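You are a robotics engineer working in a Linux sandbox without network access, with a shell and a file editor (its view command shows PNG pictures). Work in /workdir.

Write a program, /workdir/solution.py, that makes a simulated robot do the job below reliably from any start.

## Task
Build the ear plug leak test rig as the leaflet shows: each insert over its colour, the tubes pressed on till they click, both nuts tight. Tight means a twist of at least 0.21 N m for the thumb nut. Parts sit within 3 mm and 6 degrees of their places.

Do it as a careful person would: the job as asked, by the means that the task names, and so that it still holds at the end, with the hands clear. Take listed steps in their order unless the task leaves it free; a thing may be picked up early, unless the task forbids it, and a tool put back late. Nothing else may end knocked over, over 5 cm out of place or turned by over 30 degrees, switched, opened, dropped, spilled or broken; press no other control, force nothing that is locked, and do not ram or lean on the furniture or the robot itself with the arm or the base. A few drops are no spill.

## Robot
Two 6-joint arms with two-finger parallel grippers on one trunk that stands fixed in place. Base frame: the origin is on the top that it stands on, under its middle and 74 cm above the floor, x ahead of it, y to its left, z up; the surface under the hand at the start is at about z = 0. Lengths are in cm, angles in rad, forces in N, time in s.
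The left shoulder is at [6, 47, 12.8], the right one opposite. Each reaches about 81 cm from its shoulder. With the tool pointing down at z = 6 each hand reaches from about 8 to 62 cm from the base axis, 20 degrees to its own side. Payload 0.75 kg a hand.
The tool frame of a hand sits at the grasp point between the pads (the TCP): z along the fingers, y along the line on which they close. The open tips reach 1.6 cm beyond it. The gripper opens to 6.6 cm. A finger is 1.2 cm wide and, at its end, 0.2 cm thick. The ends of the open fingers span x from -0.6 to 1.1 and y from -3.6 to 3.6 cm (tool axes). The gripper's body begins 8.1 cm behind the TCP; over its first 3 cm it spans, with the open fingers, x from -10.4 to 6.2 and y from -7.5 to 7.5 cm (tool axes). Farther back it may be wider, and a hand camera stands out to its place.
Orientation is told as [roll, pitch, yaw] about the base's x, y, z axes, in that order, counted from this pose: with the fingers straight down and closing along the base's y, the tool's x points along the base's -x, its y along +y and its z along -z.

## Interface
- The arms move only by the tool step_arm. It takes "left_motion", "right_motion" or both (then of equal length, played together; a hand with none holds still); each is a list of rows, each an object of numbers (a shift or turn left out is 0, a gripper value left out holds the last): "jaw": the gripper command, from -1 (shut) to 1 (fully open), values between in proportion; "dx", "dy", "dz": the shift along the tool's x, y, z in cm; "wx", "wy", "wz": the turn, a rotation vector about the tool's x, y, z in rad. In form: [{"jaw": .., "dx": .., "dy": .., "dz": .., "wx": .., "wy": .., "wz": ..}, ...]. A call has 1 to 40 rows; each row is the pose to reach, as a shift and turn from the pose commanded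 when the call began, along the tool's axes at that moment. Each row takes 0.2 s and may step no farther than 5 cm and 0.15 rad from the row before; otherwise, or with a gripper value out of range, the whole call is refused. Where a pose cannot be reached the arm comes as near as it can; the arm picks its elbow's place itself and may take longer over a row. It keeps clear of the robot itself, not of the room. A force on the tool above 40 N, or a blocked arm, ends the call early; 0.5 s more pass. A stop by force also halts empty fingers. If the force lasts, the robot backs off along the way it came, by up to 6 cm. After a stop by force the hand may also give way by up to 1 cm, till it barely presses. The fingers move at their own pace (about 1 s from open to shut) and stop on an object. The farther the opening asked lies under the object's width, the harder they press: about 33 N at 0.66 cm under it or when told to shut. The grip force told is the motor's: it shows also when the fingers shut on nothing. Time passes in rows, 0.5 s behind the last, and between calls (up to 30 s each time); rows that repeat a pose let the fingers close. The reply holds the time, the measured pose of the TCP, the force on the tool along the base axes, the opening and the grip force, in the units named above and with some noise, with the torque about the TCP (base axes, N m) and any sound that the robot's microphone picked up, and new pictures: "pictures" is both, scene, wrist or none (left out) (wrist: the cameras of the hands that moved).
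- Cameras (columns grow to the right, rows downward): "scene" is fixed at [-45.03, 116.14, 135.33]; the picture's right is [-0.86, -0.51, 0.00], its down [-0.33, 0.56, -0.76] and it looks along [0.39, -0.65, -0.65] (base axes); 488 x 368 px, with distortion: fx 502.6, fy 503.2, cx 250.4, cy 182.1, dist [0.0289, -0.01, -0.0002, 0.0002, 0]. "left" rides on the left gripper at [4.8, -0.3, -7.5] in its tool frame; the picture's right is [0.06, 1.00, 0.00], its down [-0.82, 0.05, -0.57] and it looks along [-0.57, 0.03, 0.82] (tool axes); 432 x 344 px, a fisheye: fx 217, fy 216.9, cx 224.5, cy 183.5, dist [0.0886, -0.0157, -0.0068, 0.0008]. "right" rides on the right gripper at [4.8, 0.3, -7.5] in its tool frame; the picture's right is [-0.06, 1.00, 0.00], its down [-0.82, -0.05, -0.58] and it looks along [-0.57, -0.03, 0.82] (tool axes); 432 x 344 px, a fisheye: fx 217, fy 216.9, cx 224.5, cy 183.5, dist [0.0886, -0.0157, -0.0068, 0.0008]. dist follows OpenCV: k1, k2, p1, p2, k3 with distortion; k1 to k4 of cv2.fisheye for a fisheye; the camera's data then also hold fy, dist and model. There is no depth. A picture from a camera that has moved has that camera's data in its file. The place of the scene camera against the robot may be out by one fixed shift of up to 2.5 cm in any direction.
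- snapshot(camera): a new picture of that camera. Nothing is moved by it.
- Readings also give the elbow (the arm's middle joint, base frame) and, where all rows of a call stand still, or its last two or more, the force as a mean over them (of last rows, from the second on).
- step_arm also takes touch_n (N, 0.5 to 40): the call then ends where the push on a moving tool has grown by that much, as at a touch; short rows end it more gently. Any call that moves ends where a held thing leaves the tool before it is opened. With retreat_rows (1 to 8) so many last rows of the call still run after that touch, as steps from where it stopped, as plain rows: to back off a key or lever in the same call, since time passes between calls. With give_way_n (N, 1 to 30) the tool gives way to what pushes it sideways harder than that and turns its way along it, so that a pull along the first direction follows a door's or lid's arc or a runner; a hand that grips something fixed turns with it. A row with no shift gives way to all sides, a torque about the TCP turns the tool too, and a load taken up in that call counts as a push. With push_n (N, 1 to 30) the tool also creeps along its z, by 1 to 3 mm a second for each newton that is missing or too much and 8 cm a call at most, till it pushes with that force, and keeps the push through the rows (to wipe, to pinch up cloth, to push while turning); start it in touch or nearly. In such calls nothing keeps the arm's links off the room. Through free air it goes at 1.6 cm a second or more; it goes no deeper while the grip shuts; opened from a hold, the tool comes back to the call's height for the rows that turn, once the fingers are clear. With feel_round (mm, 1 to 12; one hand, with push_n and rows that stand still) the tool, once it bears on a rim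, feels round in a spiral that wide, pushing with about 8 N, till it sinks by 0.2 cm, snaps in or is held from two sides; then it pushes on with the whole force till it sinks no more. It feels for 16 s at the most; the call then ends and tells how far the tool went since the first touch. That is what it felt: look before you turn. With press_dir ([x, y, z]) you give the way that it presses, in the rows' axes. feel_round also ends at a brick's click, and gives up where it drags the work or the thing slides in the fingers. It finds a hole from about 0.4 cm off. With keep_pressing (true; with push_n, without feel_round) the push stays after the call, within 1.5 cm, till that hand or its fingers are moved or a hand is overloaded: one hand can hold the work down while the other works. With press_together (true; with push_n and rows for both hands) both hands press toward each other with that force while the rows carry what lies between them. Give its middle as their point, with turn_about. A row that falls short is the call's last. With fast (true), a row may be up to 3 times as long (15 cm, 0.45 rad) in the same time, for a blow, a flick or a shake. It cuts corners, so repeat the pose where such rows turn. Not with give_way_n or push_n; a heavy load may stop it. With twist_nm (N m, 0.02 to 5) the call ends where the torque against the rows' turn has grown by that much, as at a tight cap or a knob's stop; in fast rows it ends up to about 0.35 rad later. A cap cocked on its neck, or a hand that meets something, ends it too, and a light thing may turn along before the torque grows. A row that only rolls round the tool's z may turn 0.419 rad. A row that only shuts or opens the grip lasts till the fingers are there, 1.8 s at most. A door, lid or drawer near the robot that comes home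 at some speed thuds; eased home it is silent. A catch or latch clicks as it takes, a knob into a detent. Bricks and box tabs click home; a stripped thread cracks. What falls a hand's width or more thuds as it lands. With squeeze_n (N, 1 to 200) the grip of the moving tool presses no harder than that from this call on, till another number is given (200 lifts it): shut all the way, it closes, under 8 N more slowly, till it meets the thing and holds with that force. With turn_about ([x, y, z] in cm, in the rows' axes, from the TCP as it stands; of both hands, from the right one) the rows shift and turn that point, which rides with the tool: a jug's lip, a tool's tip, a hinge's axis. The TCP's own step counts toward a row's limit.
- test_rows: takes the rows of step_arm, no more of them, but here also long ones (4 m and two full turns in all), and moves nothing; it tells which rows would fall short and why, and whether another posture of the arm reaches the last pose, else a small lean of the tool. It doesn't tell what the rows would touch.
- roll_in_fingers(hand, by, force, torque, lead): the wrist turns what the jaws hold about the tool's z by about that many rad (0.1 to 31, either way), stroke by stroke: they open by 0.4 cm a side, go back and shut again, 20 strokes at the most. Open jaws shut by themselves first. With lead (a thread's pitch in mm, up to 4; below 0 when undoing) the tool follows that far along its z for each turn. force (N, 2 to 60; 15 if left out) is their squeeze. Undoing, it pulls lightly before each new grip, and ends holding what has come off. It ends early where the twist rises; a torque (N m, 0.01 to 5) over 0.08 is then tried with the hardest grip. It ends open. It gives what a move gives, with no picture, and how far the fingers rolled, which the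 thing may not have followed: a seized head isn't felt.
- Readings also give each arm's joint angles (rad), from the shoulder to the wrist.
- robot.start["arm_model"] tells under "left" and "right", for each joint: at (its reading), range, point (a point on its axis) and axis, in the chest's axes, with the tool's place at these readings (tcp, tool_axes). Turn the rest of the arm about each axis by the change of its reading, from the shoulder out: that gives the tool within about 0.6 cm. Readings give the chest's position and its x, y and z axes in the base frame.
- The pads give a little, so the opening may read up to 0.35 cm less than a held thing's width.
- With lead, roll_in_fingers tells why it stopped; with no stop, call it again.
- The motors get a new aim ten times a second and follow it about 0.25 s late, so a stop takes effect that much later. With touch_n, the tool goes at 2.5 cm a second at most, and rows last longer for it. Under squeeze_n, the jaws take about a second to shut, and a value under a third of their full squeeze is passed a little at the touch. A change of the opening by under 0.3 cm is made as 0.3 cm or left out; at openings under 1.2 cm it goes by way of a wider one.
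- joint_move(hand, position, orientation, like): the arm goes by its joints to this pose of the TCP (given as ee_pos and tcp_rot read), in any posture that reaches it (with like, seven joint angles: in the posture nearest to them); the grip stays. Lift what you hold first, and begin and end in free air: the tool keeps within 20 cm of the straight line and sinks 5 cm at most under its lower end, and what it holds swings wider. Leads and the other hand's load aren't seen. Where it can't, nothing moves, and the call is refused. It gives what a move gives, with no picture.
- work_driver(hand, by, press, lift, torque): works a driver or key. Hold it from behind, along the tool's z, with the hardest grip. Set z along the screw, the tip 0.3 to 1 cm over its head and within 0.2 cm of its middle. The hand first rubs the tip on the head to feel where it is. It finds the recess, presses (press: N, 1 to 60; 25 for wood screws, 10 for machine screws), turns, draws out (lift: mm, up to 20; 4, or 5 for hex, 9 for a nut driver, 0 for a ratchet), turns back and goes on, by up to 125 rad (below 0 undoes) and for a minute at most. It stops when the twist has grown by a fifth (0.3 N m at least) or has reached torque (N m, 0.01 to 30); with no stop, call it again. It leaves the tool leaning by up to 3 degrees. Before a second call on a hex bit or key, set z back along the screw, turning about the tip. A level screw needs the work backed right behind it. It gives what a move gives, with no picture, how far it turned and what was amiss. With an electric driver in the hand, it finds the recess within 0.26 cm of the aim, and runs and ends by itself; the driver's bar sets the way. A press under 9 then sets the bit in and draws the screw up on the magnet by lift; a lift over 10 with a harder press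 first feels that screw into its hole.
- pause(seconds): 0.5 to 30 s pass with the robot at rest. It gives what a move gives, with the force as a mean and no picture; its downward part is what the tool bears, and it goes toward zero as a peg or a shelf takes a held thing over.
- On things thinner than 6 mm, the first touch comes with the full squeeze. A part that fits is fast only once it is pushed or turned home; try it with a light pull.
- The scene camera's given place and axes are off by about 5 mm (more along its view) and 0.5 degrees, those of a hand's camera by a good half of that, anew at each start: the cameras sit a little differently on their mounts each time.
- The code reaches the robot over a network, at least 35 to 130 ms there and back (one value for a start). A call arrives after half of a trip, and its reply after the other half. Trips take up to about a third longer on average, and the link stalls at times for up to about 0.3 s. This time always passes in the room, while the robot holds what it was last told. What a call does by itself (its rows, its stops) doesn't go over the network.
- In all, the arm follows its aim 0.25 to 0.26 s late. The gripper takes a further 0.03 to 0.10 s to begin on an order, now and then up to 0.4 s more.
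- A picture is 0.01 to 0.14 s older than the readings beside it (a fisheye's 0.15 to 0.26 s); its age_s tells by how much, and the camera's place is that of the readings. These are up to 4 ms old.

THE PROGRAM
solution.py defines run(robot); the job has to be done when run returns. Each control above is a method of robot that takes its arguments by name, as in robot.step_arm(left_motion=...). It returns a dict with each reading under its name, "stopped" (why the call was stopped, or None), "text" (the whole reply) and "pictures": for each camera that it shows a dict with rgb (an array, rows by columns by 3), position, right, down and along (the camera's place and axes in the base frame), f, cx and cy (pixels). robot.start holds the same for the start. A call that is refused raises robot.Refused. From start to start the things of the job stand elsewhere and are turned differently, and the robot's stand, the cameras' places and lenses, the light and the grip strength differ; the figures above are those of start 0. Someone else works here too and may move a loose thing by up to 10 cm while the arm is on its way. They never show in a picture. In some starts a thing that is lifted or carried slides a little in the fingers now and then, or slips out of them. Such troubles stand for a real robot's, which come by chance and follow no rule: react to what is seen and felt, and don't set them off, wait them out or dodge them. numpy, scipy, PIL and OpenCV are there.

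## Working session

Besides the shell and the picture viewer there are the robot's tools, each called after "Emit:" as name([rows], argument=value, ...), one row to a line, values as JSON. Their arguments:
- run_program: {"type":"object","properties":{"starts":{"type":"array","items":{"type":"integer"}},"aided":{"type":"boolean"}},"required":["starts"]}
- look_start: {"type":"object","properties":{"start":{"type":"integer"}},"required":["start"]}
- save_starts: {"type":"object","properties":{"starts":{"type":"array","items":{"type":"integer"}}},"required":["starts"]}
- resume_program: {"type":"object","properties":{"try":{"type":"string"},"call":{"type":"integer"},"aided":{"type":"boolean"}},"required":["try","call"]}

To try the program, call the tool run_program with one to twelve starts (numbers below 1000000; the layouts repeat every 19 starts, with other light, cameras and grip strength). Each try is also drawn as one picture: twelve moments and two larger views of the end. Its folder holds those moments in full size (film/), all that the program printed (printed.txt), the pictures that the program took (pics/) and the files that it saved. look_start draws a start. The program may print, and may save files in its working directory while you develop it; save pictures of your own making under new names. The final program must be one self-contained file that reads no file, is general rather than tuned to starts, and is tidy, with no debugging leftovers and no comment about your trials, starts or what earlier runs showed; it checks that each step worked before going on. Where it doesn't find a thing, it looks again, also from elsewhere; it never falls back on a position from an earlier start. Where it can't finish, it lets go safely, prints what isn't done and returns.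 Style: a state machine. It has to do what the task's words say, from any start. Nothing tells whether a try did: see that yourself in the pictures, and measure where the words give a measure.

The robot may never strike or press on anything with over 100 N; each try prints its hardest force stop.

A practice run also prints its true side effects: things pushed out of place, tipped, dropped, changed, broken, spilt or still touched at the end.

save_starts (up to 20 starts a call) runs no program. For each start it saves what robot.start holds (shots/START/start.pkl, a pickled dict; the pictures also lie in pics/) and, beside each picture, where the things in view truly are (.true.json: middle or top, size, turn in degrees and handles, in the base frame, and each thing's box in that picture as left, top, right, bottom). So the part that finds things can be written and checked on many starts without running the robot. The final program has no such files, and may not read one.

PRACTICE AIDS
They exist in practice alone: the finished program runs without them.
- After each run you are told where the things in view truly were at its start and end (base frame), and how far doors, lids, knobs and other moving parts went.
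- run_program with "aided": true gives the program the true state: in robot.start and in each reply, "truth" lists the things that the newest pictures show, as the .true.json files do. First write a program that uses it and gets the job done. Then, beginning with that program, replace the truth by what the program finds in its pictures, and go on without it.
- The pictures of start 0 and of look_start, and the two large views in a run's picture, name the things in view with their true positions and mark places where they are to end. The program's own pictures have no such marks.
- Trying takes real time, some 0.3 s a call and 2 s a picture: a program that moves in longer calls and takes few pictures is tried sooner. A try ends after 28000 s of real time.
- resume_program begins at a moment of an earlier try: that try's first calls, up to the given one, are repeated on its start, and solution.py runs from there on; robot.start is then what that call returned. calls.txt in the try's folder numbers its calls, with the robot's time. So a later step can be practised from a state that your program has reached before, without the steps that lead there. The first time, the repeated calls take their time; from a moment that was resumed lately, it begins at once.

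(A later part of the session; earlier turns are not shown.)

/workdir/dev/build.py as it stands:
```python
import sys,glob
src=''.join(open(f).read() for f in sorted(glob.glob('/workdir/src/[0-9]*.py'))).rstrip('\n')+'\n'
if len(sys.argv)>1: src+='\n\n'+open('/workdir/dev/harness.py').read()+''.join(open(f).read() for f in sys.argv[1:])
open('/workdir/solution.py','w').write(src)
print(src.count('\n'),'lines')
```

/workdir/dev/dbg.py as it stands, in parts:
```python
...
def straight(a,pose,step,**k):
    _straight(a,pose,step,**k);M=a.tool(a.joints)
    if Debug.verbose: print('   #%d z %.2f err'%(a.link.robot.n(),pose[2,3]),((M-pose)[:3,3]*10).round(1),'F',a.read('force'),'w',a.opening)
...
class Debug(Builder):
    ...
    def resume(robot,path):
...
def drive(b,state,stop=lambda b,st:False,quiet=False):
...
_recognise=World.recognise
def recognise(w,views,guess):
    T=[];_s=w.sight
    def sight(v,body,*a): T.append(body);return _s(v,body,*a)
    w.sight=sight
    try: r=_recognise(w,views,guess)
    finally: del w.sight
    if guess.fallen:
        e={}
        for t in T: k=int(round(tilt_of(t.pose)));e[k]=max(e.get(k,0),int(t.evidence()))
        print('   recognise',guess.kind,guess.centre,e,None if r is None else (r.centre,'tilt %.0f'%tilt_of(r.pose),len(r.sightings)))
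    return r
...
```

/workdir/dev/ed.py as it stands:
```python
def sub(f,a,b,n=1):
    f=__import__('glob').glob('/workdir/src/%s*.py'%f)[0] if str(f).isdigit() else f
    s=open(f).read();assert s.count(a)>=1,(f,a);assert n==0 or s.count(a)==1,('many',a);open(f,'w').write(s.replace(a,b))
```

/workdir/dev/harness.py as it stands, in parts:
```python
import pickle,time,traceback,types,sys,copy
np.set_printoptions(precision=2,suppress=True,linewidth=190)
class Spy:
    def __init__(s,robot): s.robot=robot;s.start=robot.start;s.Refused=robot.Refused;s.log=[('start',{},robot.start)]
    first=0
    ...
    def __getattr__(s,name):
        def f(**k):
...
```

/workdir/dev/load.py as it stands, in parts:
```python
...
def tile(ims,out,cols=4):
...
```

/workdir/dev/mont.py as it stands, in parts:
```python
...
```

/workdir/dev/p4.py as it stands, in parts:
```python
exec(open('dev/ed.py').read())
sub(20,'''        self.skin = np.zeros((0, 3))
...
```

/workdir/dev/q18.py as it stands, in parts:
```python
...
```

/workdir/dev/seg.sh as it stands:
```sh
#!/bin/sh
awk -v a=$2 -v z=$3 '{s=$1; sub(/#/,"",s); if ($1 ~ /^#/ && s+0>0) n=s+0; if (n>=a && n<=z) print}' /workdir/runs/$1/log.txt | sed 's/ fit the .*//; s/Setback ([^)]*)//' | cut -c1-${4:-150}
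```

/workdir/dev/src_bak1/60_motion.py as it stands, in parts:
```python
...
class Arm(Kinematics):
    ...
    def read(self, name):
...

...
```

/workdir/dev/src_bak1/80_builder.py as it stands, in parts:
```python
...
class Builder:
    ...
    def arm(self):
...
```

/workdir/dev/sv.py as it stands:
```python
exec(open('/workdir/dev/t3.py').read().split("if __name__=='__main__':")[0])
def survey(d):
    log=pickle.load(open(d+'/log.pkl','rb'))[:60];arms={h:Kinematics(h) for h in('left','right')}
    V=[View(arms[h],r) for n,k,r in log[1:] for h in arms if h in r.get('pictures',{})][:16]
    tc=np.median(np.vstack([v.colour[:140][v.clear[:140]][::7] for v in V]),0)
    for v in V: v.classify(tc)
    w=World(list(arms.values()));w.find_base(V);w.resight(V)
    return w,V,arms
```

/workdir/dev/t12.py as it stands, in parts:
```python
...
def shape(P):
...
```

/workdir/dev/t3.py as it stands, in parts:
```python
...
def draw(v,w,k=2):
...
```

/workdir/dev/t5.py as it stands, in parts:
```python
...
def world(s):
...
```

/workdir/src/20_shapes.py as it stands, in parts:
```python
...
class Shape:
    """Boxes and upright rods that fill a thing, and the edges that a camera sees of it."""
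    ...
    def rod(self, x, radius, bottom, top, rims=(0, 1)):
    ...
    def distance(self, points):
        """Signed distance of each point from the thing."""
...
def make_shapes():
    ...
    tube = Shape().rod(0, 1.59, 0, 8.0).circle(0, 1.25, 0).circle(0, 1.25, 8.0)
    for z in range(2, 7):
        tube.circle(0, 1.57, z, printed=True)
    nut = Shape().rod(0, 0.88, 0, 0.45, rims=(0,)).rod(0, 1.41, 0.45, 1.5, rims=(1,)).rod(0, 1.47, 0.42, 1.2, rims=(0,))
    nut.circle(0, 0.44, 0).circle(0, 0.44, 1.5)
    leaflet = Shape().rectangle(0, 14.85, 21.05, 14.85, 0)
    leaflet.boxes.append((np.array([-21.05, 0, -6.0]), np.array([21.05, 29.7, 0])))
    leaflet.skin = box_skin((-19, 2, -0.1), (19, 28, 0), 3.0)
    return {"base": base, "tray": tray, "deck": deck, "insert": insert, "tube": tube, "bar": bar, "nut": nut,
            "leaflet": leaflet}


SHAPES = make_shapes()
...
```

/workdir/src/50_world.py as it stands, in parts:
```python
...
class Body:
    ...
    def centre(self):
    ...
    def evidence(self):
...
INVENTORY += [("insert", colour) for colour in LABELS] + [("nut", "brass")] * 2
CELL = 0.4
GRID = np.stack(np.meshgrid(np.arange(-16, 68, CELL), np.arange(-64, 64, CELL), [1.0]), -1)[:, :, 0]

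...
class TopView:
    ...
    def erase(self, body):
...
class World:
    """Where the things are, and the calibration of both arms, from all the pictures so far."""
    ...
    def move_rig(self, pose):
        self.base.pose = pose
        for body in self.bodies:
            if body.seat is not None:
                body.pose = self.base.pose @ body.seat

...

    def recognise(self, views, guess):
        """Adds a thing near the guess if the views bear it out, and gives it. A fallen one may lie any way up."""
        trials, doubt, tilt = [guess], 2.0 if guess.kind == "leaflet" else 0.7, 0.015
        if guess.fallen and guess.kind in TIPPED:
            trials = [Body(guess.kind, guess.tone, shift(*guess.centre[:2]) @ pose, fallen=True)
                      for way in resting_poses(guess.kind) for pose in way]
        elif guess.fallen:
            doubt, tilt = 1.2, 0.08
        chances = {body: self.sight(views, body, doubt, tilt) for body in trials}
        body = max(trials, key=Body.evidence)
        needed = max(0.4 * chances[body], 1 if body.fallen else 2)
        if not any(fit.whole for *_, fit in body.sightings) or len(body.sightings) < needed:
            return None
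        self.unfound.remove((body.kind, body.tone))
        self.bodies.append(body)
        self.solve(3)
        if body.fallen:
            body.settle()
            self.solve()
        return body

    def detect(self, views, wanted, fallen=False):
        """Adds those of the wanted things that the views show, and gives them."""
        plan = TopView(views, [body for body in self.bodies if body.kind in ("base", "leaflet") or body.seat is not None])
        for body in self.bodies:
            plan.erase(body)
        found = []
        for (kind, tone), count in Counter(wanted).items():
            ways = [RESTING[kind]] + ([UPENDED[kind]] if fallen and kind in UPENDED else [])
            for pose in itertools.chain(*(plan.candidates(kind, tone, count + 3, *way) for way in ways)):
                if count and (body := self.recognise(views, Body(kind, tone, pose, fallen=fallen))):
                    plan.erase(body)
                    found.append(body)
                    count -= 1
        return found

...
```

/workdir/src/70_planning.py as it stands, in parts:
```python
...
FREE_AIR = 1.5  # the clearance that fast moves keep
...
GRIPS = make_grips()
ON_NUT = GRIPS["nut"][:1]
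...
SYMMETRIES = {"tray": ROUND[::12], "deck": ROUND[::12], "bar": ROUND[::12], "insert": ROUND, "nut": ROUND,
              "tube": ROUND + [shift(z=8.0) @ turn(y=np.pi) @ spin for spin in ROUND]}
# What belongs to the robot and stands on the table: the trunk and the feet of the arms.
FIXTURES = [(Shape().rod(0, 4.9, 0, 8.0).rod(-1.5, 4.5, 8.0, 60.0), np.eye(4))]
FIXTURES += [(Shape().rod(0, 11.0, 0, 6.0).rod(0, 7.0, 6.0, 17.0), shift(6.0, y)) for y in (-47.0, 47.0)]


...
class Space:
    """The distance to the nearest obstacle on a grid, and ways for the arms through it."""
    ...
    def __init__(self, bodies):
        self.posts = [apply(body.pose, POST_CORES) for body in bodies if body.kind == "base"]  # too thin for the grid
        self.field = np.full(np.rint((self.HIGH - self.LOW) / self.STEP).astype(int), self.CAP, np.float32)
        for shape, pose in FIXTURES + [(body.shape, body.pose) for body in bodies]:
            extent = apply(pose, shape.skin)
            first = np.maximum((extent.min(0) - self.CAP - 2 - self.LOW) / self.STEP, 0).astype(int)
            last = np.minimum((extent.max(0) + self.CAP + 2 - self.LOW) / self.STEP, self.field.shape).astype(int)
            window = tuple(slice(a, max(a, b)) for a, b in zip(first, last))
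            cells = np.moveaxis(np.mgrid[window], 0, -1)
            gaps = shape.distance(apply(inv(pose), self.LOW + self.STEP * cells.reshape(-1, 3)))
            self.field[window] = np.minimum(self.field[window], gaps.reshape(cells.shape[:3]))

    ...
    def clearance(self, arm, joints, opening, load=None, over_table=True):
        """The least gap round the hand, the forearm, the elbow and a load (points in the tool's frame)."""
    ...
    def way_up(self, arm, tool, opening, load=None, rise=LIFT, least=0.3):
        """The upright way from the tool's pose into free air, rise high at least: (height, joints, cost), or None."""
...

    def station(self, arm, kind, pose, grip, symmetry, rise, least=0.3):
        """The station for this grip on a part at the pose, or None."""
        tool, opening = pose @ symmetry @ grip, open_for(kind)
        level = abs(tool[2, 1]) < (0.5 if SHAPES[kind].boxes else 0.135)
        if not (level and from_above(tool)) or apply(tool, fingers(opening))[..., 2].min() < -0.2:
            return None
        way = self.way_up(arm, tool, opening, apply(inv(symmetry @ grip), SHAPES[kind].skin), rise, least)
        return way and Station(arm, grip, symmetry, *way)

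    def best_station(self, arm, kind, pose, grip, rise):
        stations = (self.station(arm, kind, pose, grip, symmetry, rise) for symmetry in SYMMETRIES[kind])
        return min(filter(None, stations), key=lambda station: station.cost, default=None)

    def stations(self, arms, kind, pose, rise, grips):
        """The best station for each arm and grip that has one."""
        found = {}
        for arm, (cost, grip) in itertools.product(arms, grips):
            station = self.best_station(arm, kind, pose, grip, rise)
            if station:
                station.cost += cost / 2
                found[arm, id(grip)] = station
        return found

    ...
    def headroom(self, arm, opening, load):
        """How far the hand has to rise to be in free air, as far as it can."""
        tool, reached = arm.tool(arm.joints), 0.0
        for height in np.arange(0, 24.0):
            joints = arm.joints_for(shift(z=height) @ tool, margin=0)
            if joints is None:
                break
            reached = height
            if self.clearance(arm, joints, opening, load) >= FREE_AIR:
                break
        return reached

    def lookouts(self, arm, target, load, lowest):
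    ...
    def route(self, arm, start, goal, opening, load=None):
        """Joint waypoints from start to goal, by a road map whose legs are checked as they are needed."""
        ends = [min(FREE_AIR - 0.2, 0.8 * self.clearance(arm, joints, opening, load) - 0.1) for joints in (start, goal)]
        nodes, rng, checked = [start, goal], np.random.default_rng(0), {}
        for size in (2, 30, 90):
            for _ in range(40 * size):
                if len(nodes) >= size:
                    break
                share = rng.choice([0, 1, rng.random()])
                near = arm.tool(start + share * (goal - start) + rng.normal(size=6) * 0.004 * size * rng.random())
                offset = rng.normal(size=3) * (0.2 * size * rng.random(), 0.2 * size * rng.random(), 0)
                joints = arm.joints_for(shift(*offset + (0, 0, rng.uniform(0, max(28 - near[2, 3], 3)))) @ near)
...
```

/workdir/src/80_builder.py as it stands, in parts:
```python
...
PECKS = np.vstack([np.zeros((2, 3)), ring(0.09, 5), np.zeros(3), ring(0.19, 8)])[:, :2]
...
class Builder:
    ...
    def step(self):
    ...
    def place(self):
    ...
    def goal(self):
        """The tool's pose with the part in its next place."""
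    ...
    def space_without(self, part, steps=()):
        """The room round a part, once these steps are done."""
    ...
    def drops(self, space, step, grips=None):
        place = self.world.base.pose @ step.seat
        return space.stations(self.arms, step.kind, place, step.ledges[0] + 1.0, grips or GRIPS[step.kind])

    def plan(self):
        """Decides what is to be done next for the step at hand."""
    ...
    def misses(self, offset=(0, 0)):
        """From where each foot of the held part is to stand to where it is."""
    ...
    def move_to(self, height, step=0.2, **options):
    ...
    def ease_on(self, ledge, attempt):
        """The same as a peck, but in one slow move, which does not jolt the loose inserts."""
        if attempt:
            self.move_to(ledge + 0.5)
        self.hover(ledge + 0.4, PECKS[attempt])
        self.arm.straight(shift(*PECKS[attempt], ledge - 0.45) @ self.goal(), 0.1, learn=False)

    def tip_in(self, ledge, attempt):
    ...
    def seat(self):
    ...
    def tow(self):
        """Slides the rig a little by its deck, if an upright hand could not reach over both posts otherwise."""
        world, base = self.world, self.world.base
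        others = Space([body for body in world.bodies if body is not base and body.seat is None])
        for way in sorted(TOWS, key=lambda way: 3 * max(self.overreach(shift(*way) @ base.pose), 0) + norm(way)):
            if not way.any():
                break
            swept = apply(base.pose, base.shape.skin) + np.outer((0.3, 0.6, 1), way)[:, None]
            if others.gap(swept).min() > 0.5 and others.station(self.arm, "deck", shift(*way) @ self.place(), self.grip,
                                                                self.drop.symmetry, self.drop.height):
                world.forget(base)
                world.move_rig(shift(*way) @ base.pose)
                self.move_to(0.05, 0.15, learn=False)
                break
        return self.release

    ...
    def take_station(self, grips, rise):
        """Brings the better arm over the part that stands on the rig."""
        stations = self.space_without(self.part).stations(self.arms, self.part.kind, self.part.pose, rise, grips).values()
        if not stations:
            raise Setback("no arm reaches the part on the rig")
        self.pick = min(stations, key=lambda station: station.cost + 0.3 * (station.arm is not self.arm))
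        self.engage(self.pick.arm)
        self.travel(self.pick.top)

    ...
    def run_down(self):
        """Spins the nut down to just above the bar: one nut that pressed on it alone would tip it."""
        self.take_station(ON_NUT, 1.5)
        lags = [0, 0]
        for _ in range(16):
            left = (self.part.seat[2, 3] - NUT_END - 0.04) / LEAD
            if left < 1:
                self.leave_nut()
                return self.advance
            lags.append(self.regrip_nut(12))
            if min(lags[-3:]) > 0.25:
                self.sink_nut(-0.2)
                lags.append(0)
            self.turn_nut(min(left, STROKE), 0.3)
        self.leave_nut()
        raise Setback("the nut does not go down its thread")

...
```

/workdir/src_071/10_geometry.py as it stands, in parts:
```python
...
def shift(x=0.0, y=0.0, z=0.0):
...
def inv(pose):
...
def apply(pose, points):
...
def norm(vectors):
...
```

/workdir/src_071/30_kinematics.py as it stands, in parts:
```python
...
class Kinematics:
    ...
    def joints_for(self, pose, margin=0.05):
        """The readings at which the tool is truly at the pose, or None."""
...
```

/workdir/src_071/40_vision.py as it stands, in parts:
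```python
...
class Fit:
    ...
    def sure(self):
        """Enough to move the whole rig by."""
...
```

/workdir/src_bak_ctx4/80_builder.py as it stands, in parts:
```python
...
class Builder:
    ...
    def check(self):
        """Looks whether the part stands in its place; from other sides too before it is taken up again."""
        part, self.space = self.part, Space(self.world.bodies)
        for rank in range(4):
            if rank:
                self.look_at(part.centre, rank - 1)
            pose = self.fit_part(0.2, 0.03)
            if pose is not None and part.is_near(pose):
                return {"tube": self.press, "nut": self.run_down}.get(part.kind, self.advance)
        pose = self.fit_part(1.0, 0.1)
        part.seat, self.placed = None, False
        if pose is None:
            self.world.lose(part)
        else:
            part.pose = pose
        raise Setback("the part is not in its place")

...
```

View /workdir/dev/m.png

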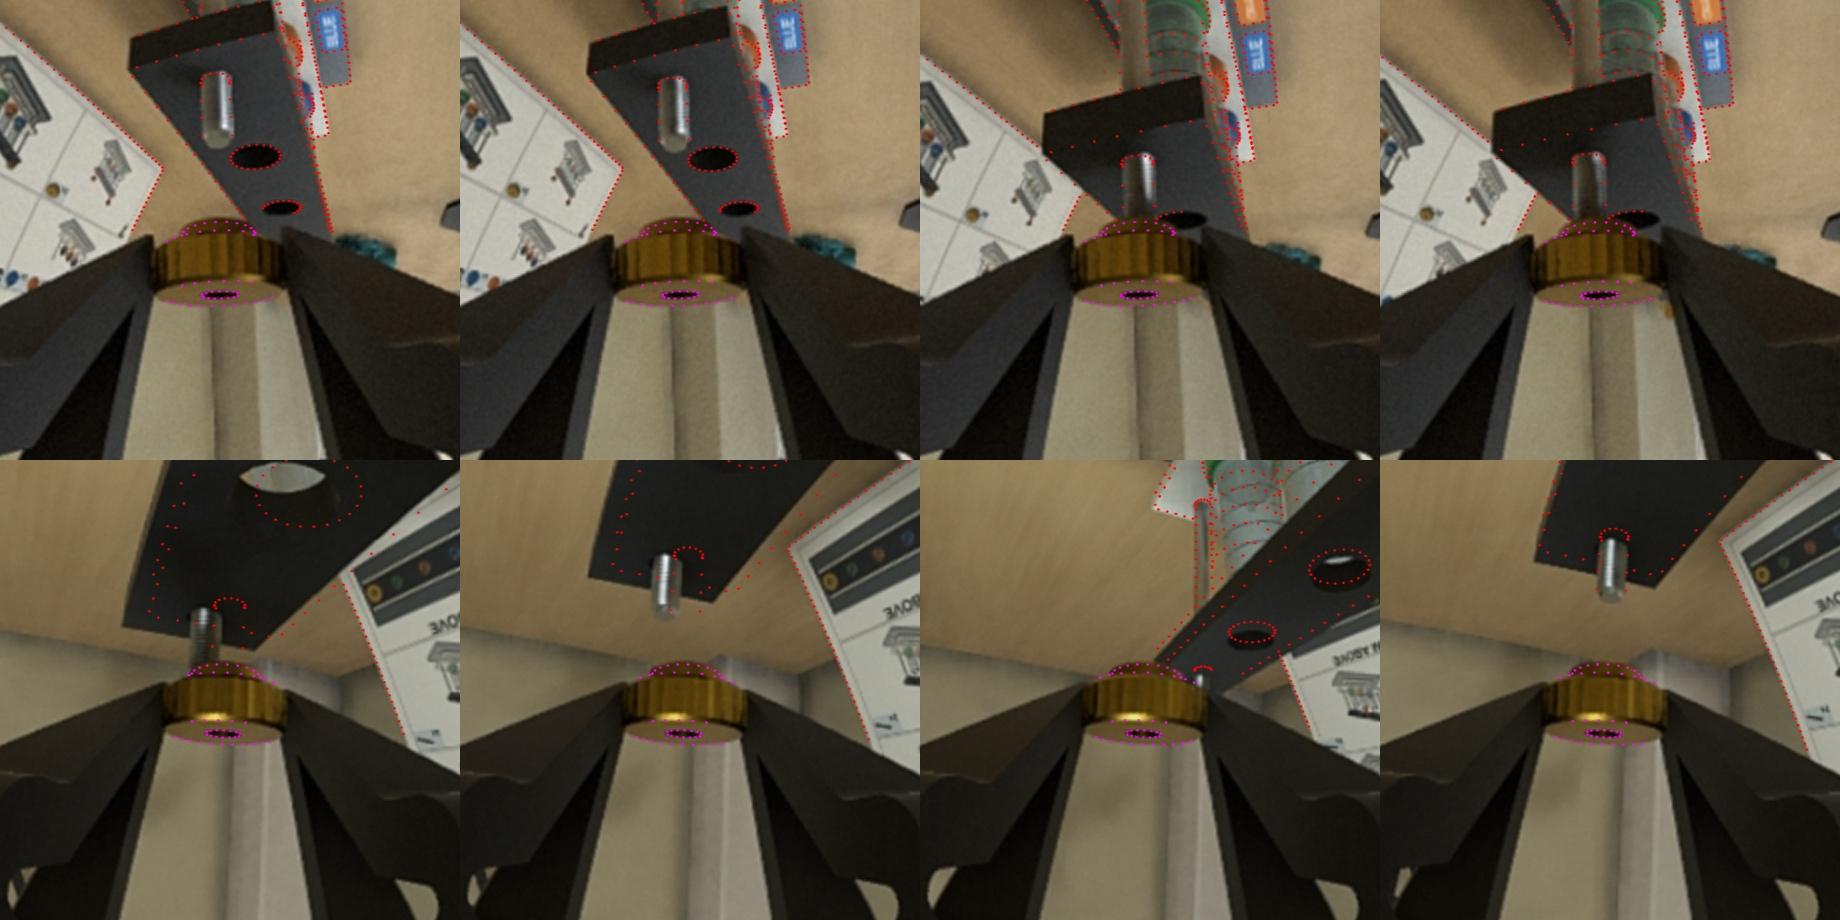

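```bash
cd /workdir; head -75 runs/072_start109/log.txt | cut -c1-140; cat > dev/q16.py <<'E'
exec(open('/workdir/dev/sv.py').read())
w,V,arms=survey(sys.argv[1])
_r=World.recognise
def rec(s,views,g):
    c=g.centre.copy();r=_r(s,views,g)
    if g.kind==sys.argv[2]: print(g.kind,c.round(1),'OK' if r else '--',len(g.sightings),'%.0f'%g.evidence(),[(f.count,'%.2f %.2f'%(f.matched,f.coloured),int(f.whole)) for *_,f in g.sightings][:5])
    return r
World.recognise=rec
w.detect(V,w.unfound)
tile([draw(v,w,1.0) for v in V[8:]],'dev/m.png',4)
E
python dev/q16.py runs/072_start109 bar
```

```text
#0 t0/0 survey fit the tray at x = 0.0
   unfound [('bar', 'grey')]
#38 t114/182 plan fit the tray at x = 0.0
#38 t114/182 search fit the tray at x = 0.0
   #41 look ltttti
   #44 look Bldtttin
   #47 look ltti
   recognise bar [0.  4.8 0.6] {0: 0} None
   #50 look Blttt
   recognise bar [-1.2  0.4  0.6] {0: 0} None
   recognise bar [-7.2  8.4  0.6] {0: 0} None
   recognise bar [-1.2 -0.8  2. ] {90: 0} None
   #53 look Bldtinn
   recognise bar [-1.2  0.4  0.6] {0: 0} None
   recognise bar [-6.8  7.6  0.6] {0: 0} None
   recognise bar [-1.6  0.4  2. ] {90: 11} None
   #56 look Blttttii
   recognise bar [-1.2  0.4  0.6] {0: 0} None
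   recognise bar [-6.8  7.6  0.6] {0: 0} None
   recognise bar [-0.8 -0.8  2. ] {90: 0} None
   #59 look lttttiin
   recognise bar [ 42.8 -42.    0.6] {0: 76} None
   recognise bar [ 39.26 -38.51   0.88] {15: 60} (array([ 39.26, -38.51,   0.88]), 'tilt 15', 1)
   #62 look lti
   #65 look tti
   #68 look ltti
   recognise bar [ 39.26 -38.51   0.88] {15: 0} None
   #71 look Btin
   recognise bar [ 3.76 37.45  2.62] {19: 52} (array([ 3.76, 37.45,  2.62]), 'tilt 19', 1)
   #76 look dn
   #80 look 
   #83 look 
   recognise bar [ 3.76 37.45  2.62] {19: 0} None
   #88 look ttin
   recognise bar [-0.8  1.2  0.6] {0: 0} None
   #92 look Bdn
   recognise bar [-0.8  1.2  0.6] {0: 0} None
   #96 look Bdnn
   recognise bar [12.  42.   0.6] {0: 0} None
   recognise bar [-6.4 41.6  0.6] {0: 0} None
   recognise bar [-3.6 50.   0.6] {0: 49} None
   recognise bar [ 2.4 39.6  0.6] {0: 0} None
   recognise bar [11.6 42.   2. ] {90: 21} None
   recognise bar [ 0.4 40.   2. ] {90: 0} None
   #101 look lti
   recognise bar [ 43.2 -41.6   0.6] {0: 62} None
   recognise bar [12.  42.   0.6] {0: 0} None
   recognise bar [ 36.4 -36.    0.6] {0: 0} None
   recognise bar [-6.4 41.6  0.6] {0: 0} None
   recognise bar [ 43.6 -41.2   2. ] {90: 0} None
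   recognise bar [11.6 42.   2. ] {90: 21} None
   recognise bar [ 0.4 40.   2. ] {90: 0} None
   #105 look tii
   recognise bar [ 43.2 -41.6   0.6] {0: 65} None
   recognise bar [11.6 42.   0.6] {0: 0} None
   recognise bar [ 11.6 -41.6   0.6] {0: 0} None
   recognise bar [ 36.4 -36.    0.6] {0: 0} None
   recognise bar [ 43.6 -41.2   2. ] {90: 0} None
   recognise bar [11.6 42.   2. ] {90: 0} None
   recognise bar [ 0.4 40.   2. ] {90: 0} None
   recognise bar [ 12.  -41.6   2. ] {90: 0} None
   #111 look n
   recognise bar [ 43.2 -41.6   0.6] {0: 65} None
   recognise bar [ 11.6 -41.6   0.6] {0: 0} None
   recognise bar [ 1.6 48.4  0.6] {0: 0} None
   recognise bar [ 36.4 -36.    0.6] {0: 0} None
   recognise bar [ 43.6 -41.2   2. ] {90: 0} None
   recognise bar [ 0.4 54.   2. ] {90: 0} None
   recognise bar [ 12.  -41.6   2. ] {90: 0} None
   #116 look i
   recognise bar [ 12.8 -44.    0.6] {0: 0} None
   recognise bar [ 1.6 48.4  0.6] {0: 0} None
   recognise bar [-12.   37.2   0.6] {0: 0} None
   recognise bar [ 8.4 54.   0.6] {0: 0} None
   recognise bar [ 0.4 54.   2. ] {90: 0} None
bar [ 43.2 -41.6   0.6] -- 1 116 [(204, '0.82 0.98', 1)]
bar [-1.6 55.2  0.6] -- 0 0 []
bar [ 1.6 40.   0.6] -- 0 0 []
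bar [ 4.4 61.6  0.6] -- 0 0 []
```

```bash
cd /workdir; dev/seg.sh 072_start112 195 381 | grep -v "stops so far\|plan$\| look [A-Za-z]*$\|None$" | cut -c1-150; grep -c . runs/072_start112/log.txt; python dev/mont.py dev/m.png 4 0.5 runs/072_start112/v{162,170,176,183,190,195,198,201}.jpg
```

```text
   recognise deck [45.48  1.52  2.18] {85: 64} (array([45.48,  1.52,  2.18]), 'tilt 85', 1)
   recognise deck [42.79 -0.31  2.75] {111: 102} (array([42.79, -0.31,  2.75]), 'tilt 111', 1)
   recognise deck [46.71  4.29  1.54] {93: 76} (array([46.71,  4.29,  1.54]), 'tilt 93', 1)
   recognise deck [44.43  1.09  2.73] {21: 126} (array([44.43,  1.09,  2.73]), 'tilt 21', 1)
   recognise deck [44.35  1.13  2.8 ] {22: 365} (array([44.35,  1.13,  2.8 ]), 'tilt 22', 3)
#248 t760/772 choose
#248 t760/773 dislodge
#254 t792/799 recover
#257 t799/804 search
   recognise deck [44.15  6.62  2.34] {15: 223} (array([44.15,  6.62,  2.34]), 'tilt 15', 2)
   recognise deck [44.12  6.62  2.33] {17: 339} (array([44.12,  6.62,  2.33]), 'tilt 17', 3)
#275 t859/856 choose
#275 t859/856 dislodge
#281 t891/883 recover
#284 t898/889 search
   recognise deck [43.99 12.13  1.84] {7: 139} (array([43.99, 12.13,  1.84]), 'tilt 7', 1)
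   recognise deck [43.99 12.12  1.81] {7: 398} (array([43.99, 12.12,  1.81]), 'tilt 7', 3)
#297 t942/933 choose
#297 t942/934 dislodge
#302 t970/956 recover
#305 t979/964 search
   recognise deck [43.93 11.76  1.76] {6: 326} (array([43.93, 11.76,  1.76]), 'tilt 6', 3)
   recognise deck [43.92 11.72  1.75] {6: 446} (array([43.92, 11.72,  1.75]), 'tilt 6', 3)
#320 t1036/1018 choose
#320 t1036/1019 dislodge
#325 t1063/1039 recover
#328 t1072/1045 search
#344 t1132/1102 choose
#344 t1132/1103 dislodge
#350 t1165/1130 recover
#353 t1174/1137 search
#369 t1234/1193 choose
    left [42.18 10.13  0.5 ] cost 2.9 2.6 tilt -7 h 5.5 15.9 
#369 t1234/1194 approach
#372 t1246/1204 grasp
#381 t1267/1224 carry
411
```

View /workdir/dev/m.png

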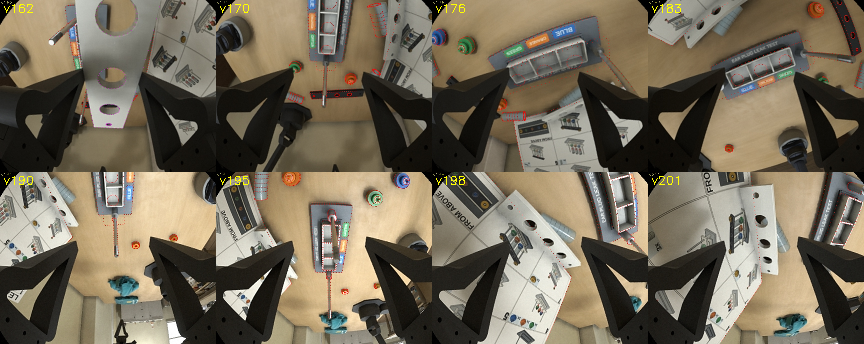

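```bash
cd /workdir; python - <<'E'
exec(open('dev/ed.py').read())
sub(70,'''        """How far the hand has to rise to be in free air, as far as it can."""
        tool, reached = arm.tool(arm.joints), 0.0
        for height in np.arange(0, 24.0):
            joints = arm.joints_for(shift(z=height) @ tool, margin=0)
            if joints is None:
                break
            reached = height
            if self.clearance(arm, joints, opening, load) >= FREE_AIR:
                break
        return reached
''','''        """How far the hand has to rise to be in free air, or else to have the most room."""
        tool, best, most = arm.tool(arm.joints), 0, -np.inf
        for height in range(24):
            joints = arm.joints_for(shift(z=height) @ tool, margin=0)
            if joints is None or most >= FREE_AIR:
                break
            if (room := self.clearance(arm, joints, opening, load)) > most:
                best, most = height, room
        return best
''')
sub(70,'''        ends = [min(FREE_AIR - 0.2, 0.8 * self.clearance(arm, joints, opening, load) - 0.1) for joints in (start, goal)]
''','''        rooms = [self.clearance(arm, joints, opening, load) for joints in (start, goal)]
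        ends = [min(FREE_AIR - 0.2, 0.8 * room - 0.1, room - 0.1) for room in rooms]
''')
sub(70,'''    def station(self, arm, kind, pose, grip, symmetry, rise, least=0.3):''','''    def station(self, arm, kind, pose, grip, symmetry, rise, least=0.3, carried=True):''')
sub(70,'''        way = self.way_up(arm, tool, opening, apply(inv(symmetry @ grip), SHAPES[kind].skin), rise, least)
''','''        load = apply(inv(symmetry @ grip), SHAPES[kind].skin) if carried else None
        way = self.way_up(arm, tool, opening, load, rise, least)
''')
sub(70,'''    def best_station(self, arm, kind, pose, grip, rise):
        stations = (self.station(arm, kind, pose, grip, symmetry, rise) for symmetry in SYMMETRIES[kind])''',
'''    def best_station(self, arm, kind, pose, grip, rise, **options):
        stations = (self.station(arm, kind, pose, grip, symmetry, rise, **options) for symmetry in SYMMETRIES[kind])''')
sub(70,'''    def stations(self, arms, kind, pose, rise, grips):''','''    def stations(self, arms, kind, pose, rise, grips, **options):''')
sub(70,'''self.best_station(arm, kind, pose, grip, rise)
            if station:''','''self.best_station(arm, kind, pose, grip, rise, **options)
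            if station:''')
sub(80,'''        stations = self.space_without(self.part).stations(self.arms, self.part.kind, self.part.pose, rise, grips).values()
''','''        part, self.space = self.part, Space(self.world.bodies)
        stations = self.space_without(part).stations(self.arms, part.kind, part.pose, rise, grips, carried=False).values()
''')
sub(80,'self.take_station(ON_NUT, 1.5)','self.take_station(ON_NUT, 2.5)',n=0)
sub(80,'''        place = self.world.base.pose @ step.seat
        return space.stations(self.arms, step.kind, place, step.ledges[0] + 1.0, grips or GRIPS[step.kind])
''','''        """The stations at the step's seat. A nut needs an upright hand, whose camera looks down on the post."""
        grips = [(cost, grip) for cost, grip in grips or GRIPS[step.kind] if step.kind != "nut" or grip[2, 2] < -0.9]
        return space.stations(self.arms, step.kind, self.world.base.pose @ step.seat, step.ledges[0] + 1.0, grips)
''')
sub(80,'''                self.move_to(0.05, 0.15, learn=False)
                break
''','''                beyond = np.zeros(2)  # the arm gives way, so it is aimed past the place
                for _ in range(3):
                    self.arm.straight(shift(*beyond, 0.05) @ self.goal(), 0.15, learn=False)
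                    beyond = np.clip(beyond - self.misses()[:, :2].mean(0), -2, 2)
                    if norm(self.misses()[:, :2].mean(0)) < 0.4:
                        break
                break
''')
sub(80,'''        self.arm.straight(shift(*PECKS[attempt], ledge - 0.45) @ self.goal(), 0.1, learn=False)
''','''        for depth in (0.45, 0.75):
            self.arm.straight(shift(*PECKS[attempt], ledge - depth) @ self.goal(), 0.1, learn=False)
            if not ledge - 0.25 < self.height() < ledge - 0.03:  # clearly in, or clearly caught
                break
''')
sub(50,'''    def recognise(self, views, guess):
        """Adds a thing near the guess if the views bear it out, and gives it. A fallen one may lie any way up."""''',
'''    def recognise(self, views, guess, glimpse=False):
        """Adds a thing near the guess if the views bear it out, and gives it. A fallen one may lie any way up.
        A glimpse will do for a thing that is to be inspected afterwards."""''')
sub(50,'''        needed = max(0.4 * chances[body], 1 if body.fallen else 2)
        if not any(fit.whole for *_, fit in body.sightings) or len(body.sightings) < needed:
''','''        fits = [fit for *_, fit in body.sightings]
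        certain = any(fit.whole and (len(fits) > 1 or fit.sure() or body.fallen) for fit in fits)
        if len(fits) < max(0.4 * chances[body], 1) or not (certain or glimpse):
''')
sub(50,'Body(kind, tone, pose, fallen=fallen))):','Body(kind, tone, pose, fallen=fallen), glimpse=fallen)):')
E
sed -i 's/^def recognise(w,views,guess):/def recognise(w,views,guess,**kw):/; s/try: r=_recognise(w,views,guess)/try: r=_recognise(w,views,guess,**kw)/' dev/dbg.py
sed -n '/def tow/,/def note_left/p' src/80_builder.py; cat dev/x13.py; cat dev/x9.py
```

```text
    def tow(self):
        """Slides the rig a little by its deck, if an upright hand could not reach over both posts otherwise."""
        world, base = self.world, self.world.base
        others = Space([body for body in world.bodies if body is not base and body.seat is None])
        for way in sorted(TOWS, key=lambda way: 3 * max(self.overreach(shift(*way) @ base.pose), 0) + norm(way)):
            if not way.any():
                break
            swept = apply(base.pose, base.shape.skin) + np.outer((0.3, 0.6, 1), way)[:, None]
            if others.gap(swept).min() > 0.5 and others.station(self.arm, "deck", shift(*way) @ self.place(), self.grip,
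                                                                self.drop.symmetry, self.drop.height):
                world.forget(base)
                world.move_rig(shift(*way) @ base.pose)
                beyond = np.zeros(2)  # the arm gives way, so it is aimed past the place
                for _ in range(3):
                    self.arm.straight(shift(*beyond, 0.05) @ self.goal(), 0.15, learn=False)
                    beyond = np.clip(beyond - self.misses()[:, :2].mean(0), -2, 2)
                    if norm(self.misses()[:, :2].mean(0)) < 0.4:
                        break
                break
        return self.release

    def note_left(self):
def run(robot):
    t=robot.start['time'];_,run,n=min((abs(t-a),r,n) for a,r,n in ((454,76,144),(652,77,222),(1463,81,528),(1370,83,532)))
    b,st=Debug.resume(robot,'/workdir/runs/059_start%d/state%03d.pkl'%(run,n));b.todo=STEPS[len(STEPS)-len(b.todo)-3:];step=b.step;b.setbacks=1
    print(step,st.__name__);drive(b,b.recover,lambda b,st:b.step is not step,quiet=True)
def run(robot):
    b,st=Debug.resume(robot,'/workdir/runs/053_start57/state360.pkl');print(st.__name__,[str(s) for s in b.todo[:3]])
    drive(b,st,lambda b,st:b.step.kind=='bar',quiet=True)
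```

```bash
cd /workdir; python - <<'E'
exec(open('dev/ed.py').read())
sub(80,'''                beyond = np.zeros(2)  # the arm gives way, so it is aimed past the place
                for _ in range(3):
                    self.arm.straight(shift(*beyond, 0.05) @ self.goal(), 0.15, learn=False)
                    beyond = np.clip(beyond - self.misses()[:, :2].mean(0), -2, 2)
                    if norm(self.misses()[:, :2].mean(0)) < 0.4:
                        break
                break
        return self.release
''','''                return self.drag
        return self.release

    def drag(self):
        """Takes the deck, and the rig with it, to the new place. The arm gives way, so it is aimed past that."""
        beyond = np.zeros(2)
        for _ in range(3):
            self.arm.straight(shift(*beyond, 0.05) @ self.goal(), 0.15, learn=False)
            miss = self.misses()[:, :2].mean(0)
            if norm(miss) < 0.4:
                break
            beyond = np.clip(beyond - miss, -2, 2)
        return self.release
''')
sub(80,'"""Slides the rig a little by its deck, if an upright hand could not reach over both posts otherwise."""','"""Finds the rig a place a little nearer, if an upright hand could not reach over both posts otherwise."""')
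sub(70,'''# What belongs to the robot and stands on the table: the trunk and the feet of the arms.
FIXTURES = [(Shape().rod(0, 4.9, 0, 8.0).rod(-1.5, 4.5, 8.0, 60.0), np.eye(4))]
FIXTURES += [(Shape().rod(0, 11.0, 0, 6.0).rod(0, 7.0, 6.0, 17.0), shift(6.0, y)) for y in (-47.0, 47.0)]
''','')
sub(70,'''        for shape, pose in FIXTURES + [(body.shape, body.pose) for body in bodies]:
            extent = apply(pose, shape.skin)''','''        for body in FIXTURES + bodies:
            extent = apply(body.pose, body.shape.skin)''')
sub(70,'gaps = shape.distance(apply(inv(pose), self.LOW','gaps = body.shape.distance(apply(inv(body.pose), self.LOW')
sub(20,'''    return {"base": base, "tray": tray, "deck": deck, "insert": insert, "tube": tube, "bar": bar, "nut": nut,
            "leaflet": leaflet}''','''    trunk = Shape().rod(0, 4.9, 0, 8.0).rod(-1.5, 4.5, 8.0, 60.0)
    foot = Shape().rod(0, 11.0, 0, 6.0).rod(0, 7.0, 6.0, 17.0)
    return {"base": base, "tray": tray, "deck": deck, "insert": insert, "tube": tube, "bar": bar, "nut": nut,
            "leaflet": leaflet, "trunk": trunk, "foot": foot}''')
sub(50,'''CELL = 0.4
''','''# What belongs to the robot and stands on the table: the trunk and the feet of the arms.
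FIXTURES = [Body("trunk", "grey", np.eye(4))] + [Body("foot", "grey", shift(6.0, y)) for y in (-47.0, 47.0)]
CELL = 0.4
''')
sub(50,'''        for body in self.bodies:
            plan.erase(body)
        found''','''        for body in FIXTURES + self.bodies:
            plan.erase(body)
        found''')
E
(python dev/q18.py runs/072_start1{08,09,10,11,12,13,14} runs/071_start101 > /tmp/a.txt &  python dev/q18.py runs/072_start1{15,16,17,18,20} runs/060_start9[0-2] > /tmp/b.txt; wait); cat /tmp/a.txt /tmp/b.txt
cat > dev/x14.py <<'E'
def run(robot):
    t=robot.start['time'];_,run,n,stop=min((abs(t-a),r,n,s) for a,r,n,s in ((459,113,167,'insert'),(1764,112,590,'bar'),(1663,113,755,'none')))
    b,st=Debug.resume(robot,'/workdir/runs/072_start%d/state%03d.pkl'%(run,n))
    if n==167: st=b.tow
    if n==590: st=b.recover
    if n==755: st=b.plan
    drive(b,st,lambda b,st:bool(b.todo) and b.step.kind==stop,quiet=False if n==167 else True)
E
python dev/build.py dev/dbg.py dev/x14.py; grep -n "^#167\|^#590\|^#755" runs/072_start11[23]/log.txt | head
```

```text
108 err med 3.6 max 6.1 least sightings (4, 'deck') leaflet [(15, 1.0)] 
109 err med 2.0 max 2.9 least sightings (2, 'bar') leaflet [(15, 1.0)] 
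110 err med 5.2 max 6.0 least sightings (5, 'bar') leaflet [(15, 1.0)] 
111 err med 2.8 max 5.1 least sightings (3, 'tube') leaflet [(15, 1.0)] 
112 err med 5.7 max 7.7 least sightings (4, 'tube') leaflet [(15, 1.0)] [('nut', 'brass')]
113 err med 3.2 max 4.8 least sightings (4, 'tray') leaflet [(15, 1.0)] 
114 err med 1.4 max 4.4 least sightings (5, 'tube') leaflet [(15, 1.0)] [('nut', 'brass')]
101 err med 6.4 max 8.0 least sightings (5, 'tube') leaflet [(15, 1.0)] 
115 err med 1.6 max 3.7 least sightings (3, 'tube') leaflet [(15, 1.0)] 
116 err med 4.9 max 7.4 least sightings (2, 'tube') leaflet [(16, 1.0)] 
117 err med 4.0 max 5.7 least sightings (4, 'nut') leaflet [(16, 1.0)] 
118 err med 3.2 max 4.3 least sightings (4, 'nut') leaflet [(15, 1.0)] 
120 err med 6.2 max 8.2 least sightings (6, 'bar') leaflet [(15, 1.0)] 
90 err med 2.9 max 4.2 least sightings (3, 'bar') leaflet [(15, 1.0)] 
91 err med 4.5 max 5.4 least sightings (4, 'tube') leaflet [(15, 1.0)] 
92 err med 2.5 max 4.2 least sightings (3, 'tube') leaflet [(15, 1.0)] 
2291 lines
runs/072_start112/log.txt:318:#590 t1764/1726 recover fit the tube at x = 0.0
runs/072_start113/log.txt:63:#167 t459/528 tow fit the deck at x = 0.0
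runs/072_start113/log.txt:295:#755 t1663/1979 plan tighten the nut at x = -9.8
runs/072_start113/log.txt:296:#755 t1663/1979 tighten tighten the nut at x = -9.8
runs/072_start113/log.txt:298:#755 t1663/1980 recover tighten the nut at x = -9.8
```

```bash
cd /workdir; grep -h "unfound" runs/07[12]_*/log.txt | sort | uniq -c; grep -l "unfound \[(" runs/07[12]_*/log.txt;  python dev/q16.py runs/072_start112 nut; python dev/q16.py runs/072_start114 nut
```

```text
      1    unfound [('bar', 'grey')]
      2    unfound [('nut', 'brass')]
     21    unfound []
runs/072_start109/log.txt
runs/072_start112/log.txt
runs/072_start114/log.txtTraceback (most recent call last):
  File "/workdir/dev/q16.py", line 9, in <module>
    w.detect(V,w.unfound)
    ~~~~~~~~^^^^^^^^^^^^^
  File "/workdir/src/50_world.py", line 285, in detect
    if count and (body := self.recognise(views, Body(kind, tone, pose, fallen=fallen), glimpse=fallen)):
                          ~~~~~~~~~~~~~~^^^^^^^^^^^^^^^^^^^^^^^^^^^^^^^^^^^^^^^^^^^^^^^^^^^^^^^^^^^^^^
TypeError: rec() got an unexpected keyword argument 'glimpse'
Traceback (most recent call last):
  File "/workdir/dev/q16.py", line 9, in <module>
    w.detect(V,w.unfound)
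    ~~~~~~~~^^^^^^^^^^^^^
  File "/workdir/src/50_world.py", line 285, in detect
    if count and (body := self.recognise(views, Body(kind, tone, pose, fallen=fallen), glimpse=fallen)):
                          ~~~~~~~~~~~~~~^^^^^^^^^^^^^^^^^^^^^^^^^^^^^^^^^^^^^^^^^^^^^^^^^^^^^^^^^^^^^^
TypeError: rec() got an unexpected keyword argument 'glimpse'
```

Emit:
resume_program(try="072_start113", call=167)

```text
start 113: the program ran to its end; ended at 487 s after 9 calls; force stops 0; side effects: none; picture: runs/073_start113/film.png
truly, at the start (base frame, cm): leak rig base middle [33.0, -9.0, 9.5], turned -90.0 degrees; drip tray middle [3.2, -28.1, 1.3], turned 49.0 degrees; deck plate middle [31.4, 14.6, 0.5], turned 23.0 degrees; canal insert middle [23.1, -10.4, 2.2], turned 69.0 degrees; canal insert middle [13.0, -3.2, 2.2], turned -12.0 degrees; canal insert middle [46.0, -1.3, 2.2], turned -176.0 degrees; clamp bar middle [36.9, -31.8, 0.6], turned -3.0 degrees; water tube middle [23.8, -44.9, 1.5], turned 167.0 degrees; water tube middle [44.5, -39.2, 1.5], turned -85.0 degrees; water tube middle [43.8, -18.8, 1.5], turned -71.0 degrees; thumb nut middle [24.4, 27.7, 0.8], turned 160.0 degrees; thumb nut middle [12.4, 3.6, 0.8], turned 144.0 degrees; teal swim shirt middle [33.3, 57.0, 3.0], its own corners (two of the hem, then the upper outer ends) [[25.6, 59.1, 0.2], [32.2, 54.1, 0.5], [32.1, 48.4, 0.1], [27.8, 65.9, 0.1]], the middle of its top edge [43.1, 54.5, 0.9], 18% lying open
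truly, at the end (base frame, cm): leak rig base middle [31.9, -5.7, 9.5], turned -91.0 degrees; drip tray middle [31.9, -5.7, 2.9], turned 89.0 degrees; deck plate middle [31.8, -5.7, 6.1], turned -91.0 degrees; canal insert middle [23.1, -10.4, 2.2], turned 69.0 degrees; canal insert middle [13.0, -3.2, 2.2], turned -12.0 degrees; canal insert middle [46.0, -1.3, 2.2], turned -176.0 degrees; clamp bar middle [36.9, -31.8, 0.6], turned -3.0 degrees; water tube middle [23.8, -44.9, 1.5], turned 167.0 degrees; water tube middle [44.5, -39.2, 1.5], turned -85.0 degrees; water tube middle [43.8, -18.8, 1.5], turned -71.0 degrees; thumb nut middle [24.4, 27.7, 0.8], turned 160.0 degrees; thumb nut middle [12.4, 3.6, 0.8], turned 144.0 degrees; teal swim shirt middle [33.3, 57.0, 3.0], its own corners (two of the hem, then the upper outer ends) [[25.6, 59.1, 0.2], [32.2, 54.1, 0.5], [32.1, 48.4, 0.1], [27.8, 65.9, 0.1]], the middle of its top edge [43.1, 54.5, 0.9], 18% lying open; leak rig leaflet middle [60.4, -9.0, 13.3], turned -90.0 degrees
#167 t459/1 tow fit the deck at x = 0.0
#167 t459/2 drag fit the deck at x = 0.0
#169 t473/21 release fit the deck at x = 0.0
   #176 look Bliiin base d -0.1 4.2 -0.1
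#176 t487/31 plan fit the deck at x = 0.0
#176 t487/32 check fit the deck at x = 0.0
#176 t487/32 advance fit the deck at x = 0.0
```

```bash
cd /workdir; sed -i 's/def rec(s,views,g):/def rec(s,views,g,**k):/; s/r=_r(s,views,g)/r=_r(s,views,g,**k)/; s/for v in V\[8:\]/for v in V[:8]/' dev/q16.py; python dev/q16.py runs/072_start112 nut; python dev/q16.py runs/072_start114 nut; sed -n 3,22p runs/072_start114/log.txt | cut -c1-150
```

```text
nut [22.  25.2  0.7] OK 10 400 [(61, '0.87 0.97', 1), (68, '0.87 0.01', 1), (68, '0.93 0.97', 1), (68, '0.85 0.97', 1), (67, '0.87 0.07', 1)]
nut [29.2 24.4  0.7] OK 10 402 [(67, '0.90 0.00', 1), (61, '0.89 0.83', 1), (67, '0.91 0.97', 1), (67, '0.85 0.97', 1), (68, '0.94 0.97', 1)]
#38 t112/195 plan fit the tray at x = 0.0
#38 t112/195 search fit the tray at x = 0.0
   #41 look Blbtttii
   #44 look Bdtttiin
   #47 look Blbtttii
   recognise nut [12.   16.8   0.71] {0: 20, 90: 56, 180: 9} (array([12.29, 16.44,  1.47]), 'tilt 90', 2)
   #50 look Bdttiin
   #54 look Btin
   #57 look t
   recognise nut [12.29 16.44  1.47] {0: 125, 90: 62, 180: 72} (array([12.81, 17.39,  0.71]), 'tilt 0', 3)
#57 t203/272 plan fit the tray at x = 0.0
#57 t203/272 choose fit the tray at x = 0.0
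    left [17.94  3.53  1.3 ] cost 0.6 1.6 tilt -14 h 5.5 10.6 
#57 t203/277 approach fit the tray at x = 0.0
   #60 look Bi GONE tray
SETBACK Setback (fit the tray at x = 0.0): the part is not where it was
#60 t219/290 recover fit the tray at x = 0.0
   #62 look Bi
#62 t223/294 plan fit the tray at x = 0.0
#62 t223/295 search fit the tray at x = 0.0
```

Emit:
resume_program(try="072_start113", call=755)

```text
start 113: the program ran to its end; ended at 1812 s after 99 calls; force stops 0; side effects: none; picture: runs/074_start113/film.png
truly, at the start (base frame, cm): leak rig base middle [33.0, -9.0, 9.5], turned -90.0 degrees; drip tray middle [3.2, -28.1, 1.3], turned 49.0 degrees; deck plate middle [31.4, 14.6, 0.5], turned 23.0 degrees; canal insert middle [23.1, -10.4, 2.2], turned 69.0 degrees; canal insert middle [13.0, -3.2, 2.2], turned -12.0 degrees; canal insert middle [46.0, -1.3, 2.2], turned -176.0 degrees; clamp bar middle [36.9, -31.8, 0.6], turned -3.0 degrees; water tube middle [23.8, -44.9, 1.5], turned 167.0 degrees; water tube middle [44.5, -39.2, 1.5], turned -85.0 degrees; water tube middle [43.8, -18.8, 1.5], turned -71.0 degrees; thumb nut middle [24.4, 27.7, 0.8], turned 160.0 degrees; thumb nut middle [12.4, 3.6, 0.8], turned 144.0 degrees; teal swim shirt middle [33.3, 57.0, 3.0], its own corners (two of the hem, then the upper outer ends) [[25.6, 59.1, 0.2], [32.2, 54.1, 0.5], [32.1, 48.4, 0.1], [27.8, 65.9, 0.1]], the middle of its top edge [43.1, 54.5, 0.9], 18% lying open
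truly, at the end (base frame, cm): leak rig base middle [32.6, -7.0, 9.5], turned -93.0 degrees; drip tray middle [32.5, -7.0, 2.9], turned 87.0 degrees; deck plate middle [32.6, -6.9, 6.1], turned -93.0 degrees; canal insert middle [32.8, -1.7, 7.8], turned -23.0 degrees; canal insert middle [32.6, -6.9, 7.8], turned -9.0 degrees; canal insert middle [32.3, -12.1, 7.8], turned 43.0 degrees; clamp bar middle [32.6, -6.9, 16.4], turned 87.0 degrees; water tube middle [32.8, -1.7, 11.8], turned -153.0 degrees; water tube middle [32.6, -6.9, 11.8], turned 51.0 degrees; water tube middle [32.3, -12.1, 11.8], turned 6.0 degrees; thumb nut middle [33.1, 2.8, 17.7], turned 89.0 degrees; thumb nut middle [32.0, -16.8, 17.7], turned 7.0 degrees; teal swim shirt middle [33.3, 57.0, 3.0], its own corners (two of the hem, then the upper outer ends) [[25.6, 59.1, 0.2], [32.2, 54.1, 0.5], [32.1, 48.4, 0.1], [27.8, 65.9, 0.1]], the middle of its top edge [43.1, 54.5, 0.9], 18% lying open
left 0 real 299 s
```

Emit:
resume_program(try="072_start112", call=590)

```text
start 112: the program ran to its end; ended at 2048 s after 130 calls; force stops 0; side effects: none; picture: runs/075_start112/film.png
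truly, at the start (base frame, cm): leak rig base middle [27.7, -1.9, 9.5], turned -96.0 degrees; drip tray middle [14.6, -0.6, 1.3], turned -67.0 degrees; deck plate middle [29.4, 15.5, 0.5], turned 2.0 degrees; canal insert middle [9.6, -20.1, 2.2], turned -12.0 degrees; canal insert middle [34.7, -20.9, 2.2], turned -36.0 degrees; canal insert middle [16.3, -15.1, 2.2], turned 6.0 degrees; clamp bar middle [30.0, -30.3, 0.6], turned 3.0 degrees; water tube middle [42.1, -21.6, 1.5], turned 160.0 degrees; water tube middle [11.2, -31.0, 1.5], turned 55.0 degrees; water tube middle [40.1, -1.0, 1.5], turned 23.0 degrees; thumb nut middle [22.2, 24.8, 0.8], turned -154.0 degrees; thumb nut middle [6.9, 22.2, 0.8], turned 124.0 degrees; teal swim shirt middle [28.3, 62.0, 3.0], its own corners (two of the hem, then the upper outer ends) [[20.6, 64.1, 0.2], [27.2, 59.1, 0.5], [27.1, 53.4, 0.1], [22.8, 70.9, 0.1]], the middle of its top edge [38.2, 59.5, 0.9], 18% lying open
truly, at the end (base frame, cm): leak rig base middle [27.7, -1.9, 9.5], turned -96.0 degrees; drip tray middle [27.7, -1.8, 2.9], turned -96.0 degrees; deck plate middle [27.7, -1.9, 6.1], turned -96.0 degrees; canal insert middle [28.3, 3.2, 7.8], turned -85.0 degrees; canal insert middle [27.7, -2.0, 7.8], turned 4.0 degrees; canal insert middle [27.1, -7.1, 7.8], turned 1.0 degrees; clamp bar middle [30.0, -30.3, 0.6], turned 3.0 degrees; water tube middle [27.1, -7.1, 11.8], turned 9.0 degrees; water tube middle [27.7, -2.0, 11.8], turned 59.0 degrees; water tube middle [28.3, 3.2, 11.8], turned 96.0 degrees; thumb nut middle [22.2, 24.8, 0.8], turned -154.0 degrees; thumb nut middle [6.9, 22.2, 0.8], turned 124.0 degrees; leak rig leaflet middle [55.7, -4.8, 13.3], turned -90.0 degrees; teal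 swim shirt middle [28.3, 62.0, 3.0], its own corners (two of the hem, then the upper outer ends) [[20.6, 64.1, 0.2], [27.2, 59.1, 0.5], [27.1, 53.4, 0.1], [22.8, 70.9, 0.1]], the middle of its top edge [38.2, 59.5, 0.9], 18% lying open
left 6 real 304 s
```

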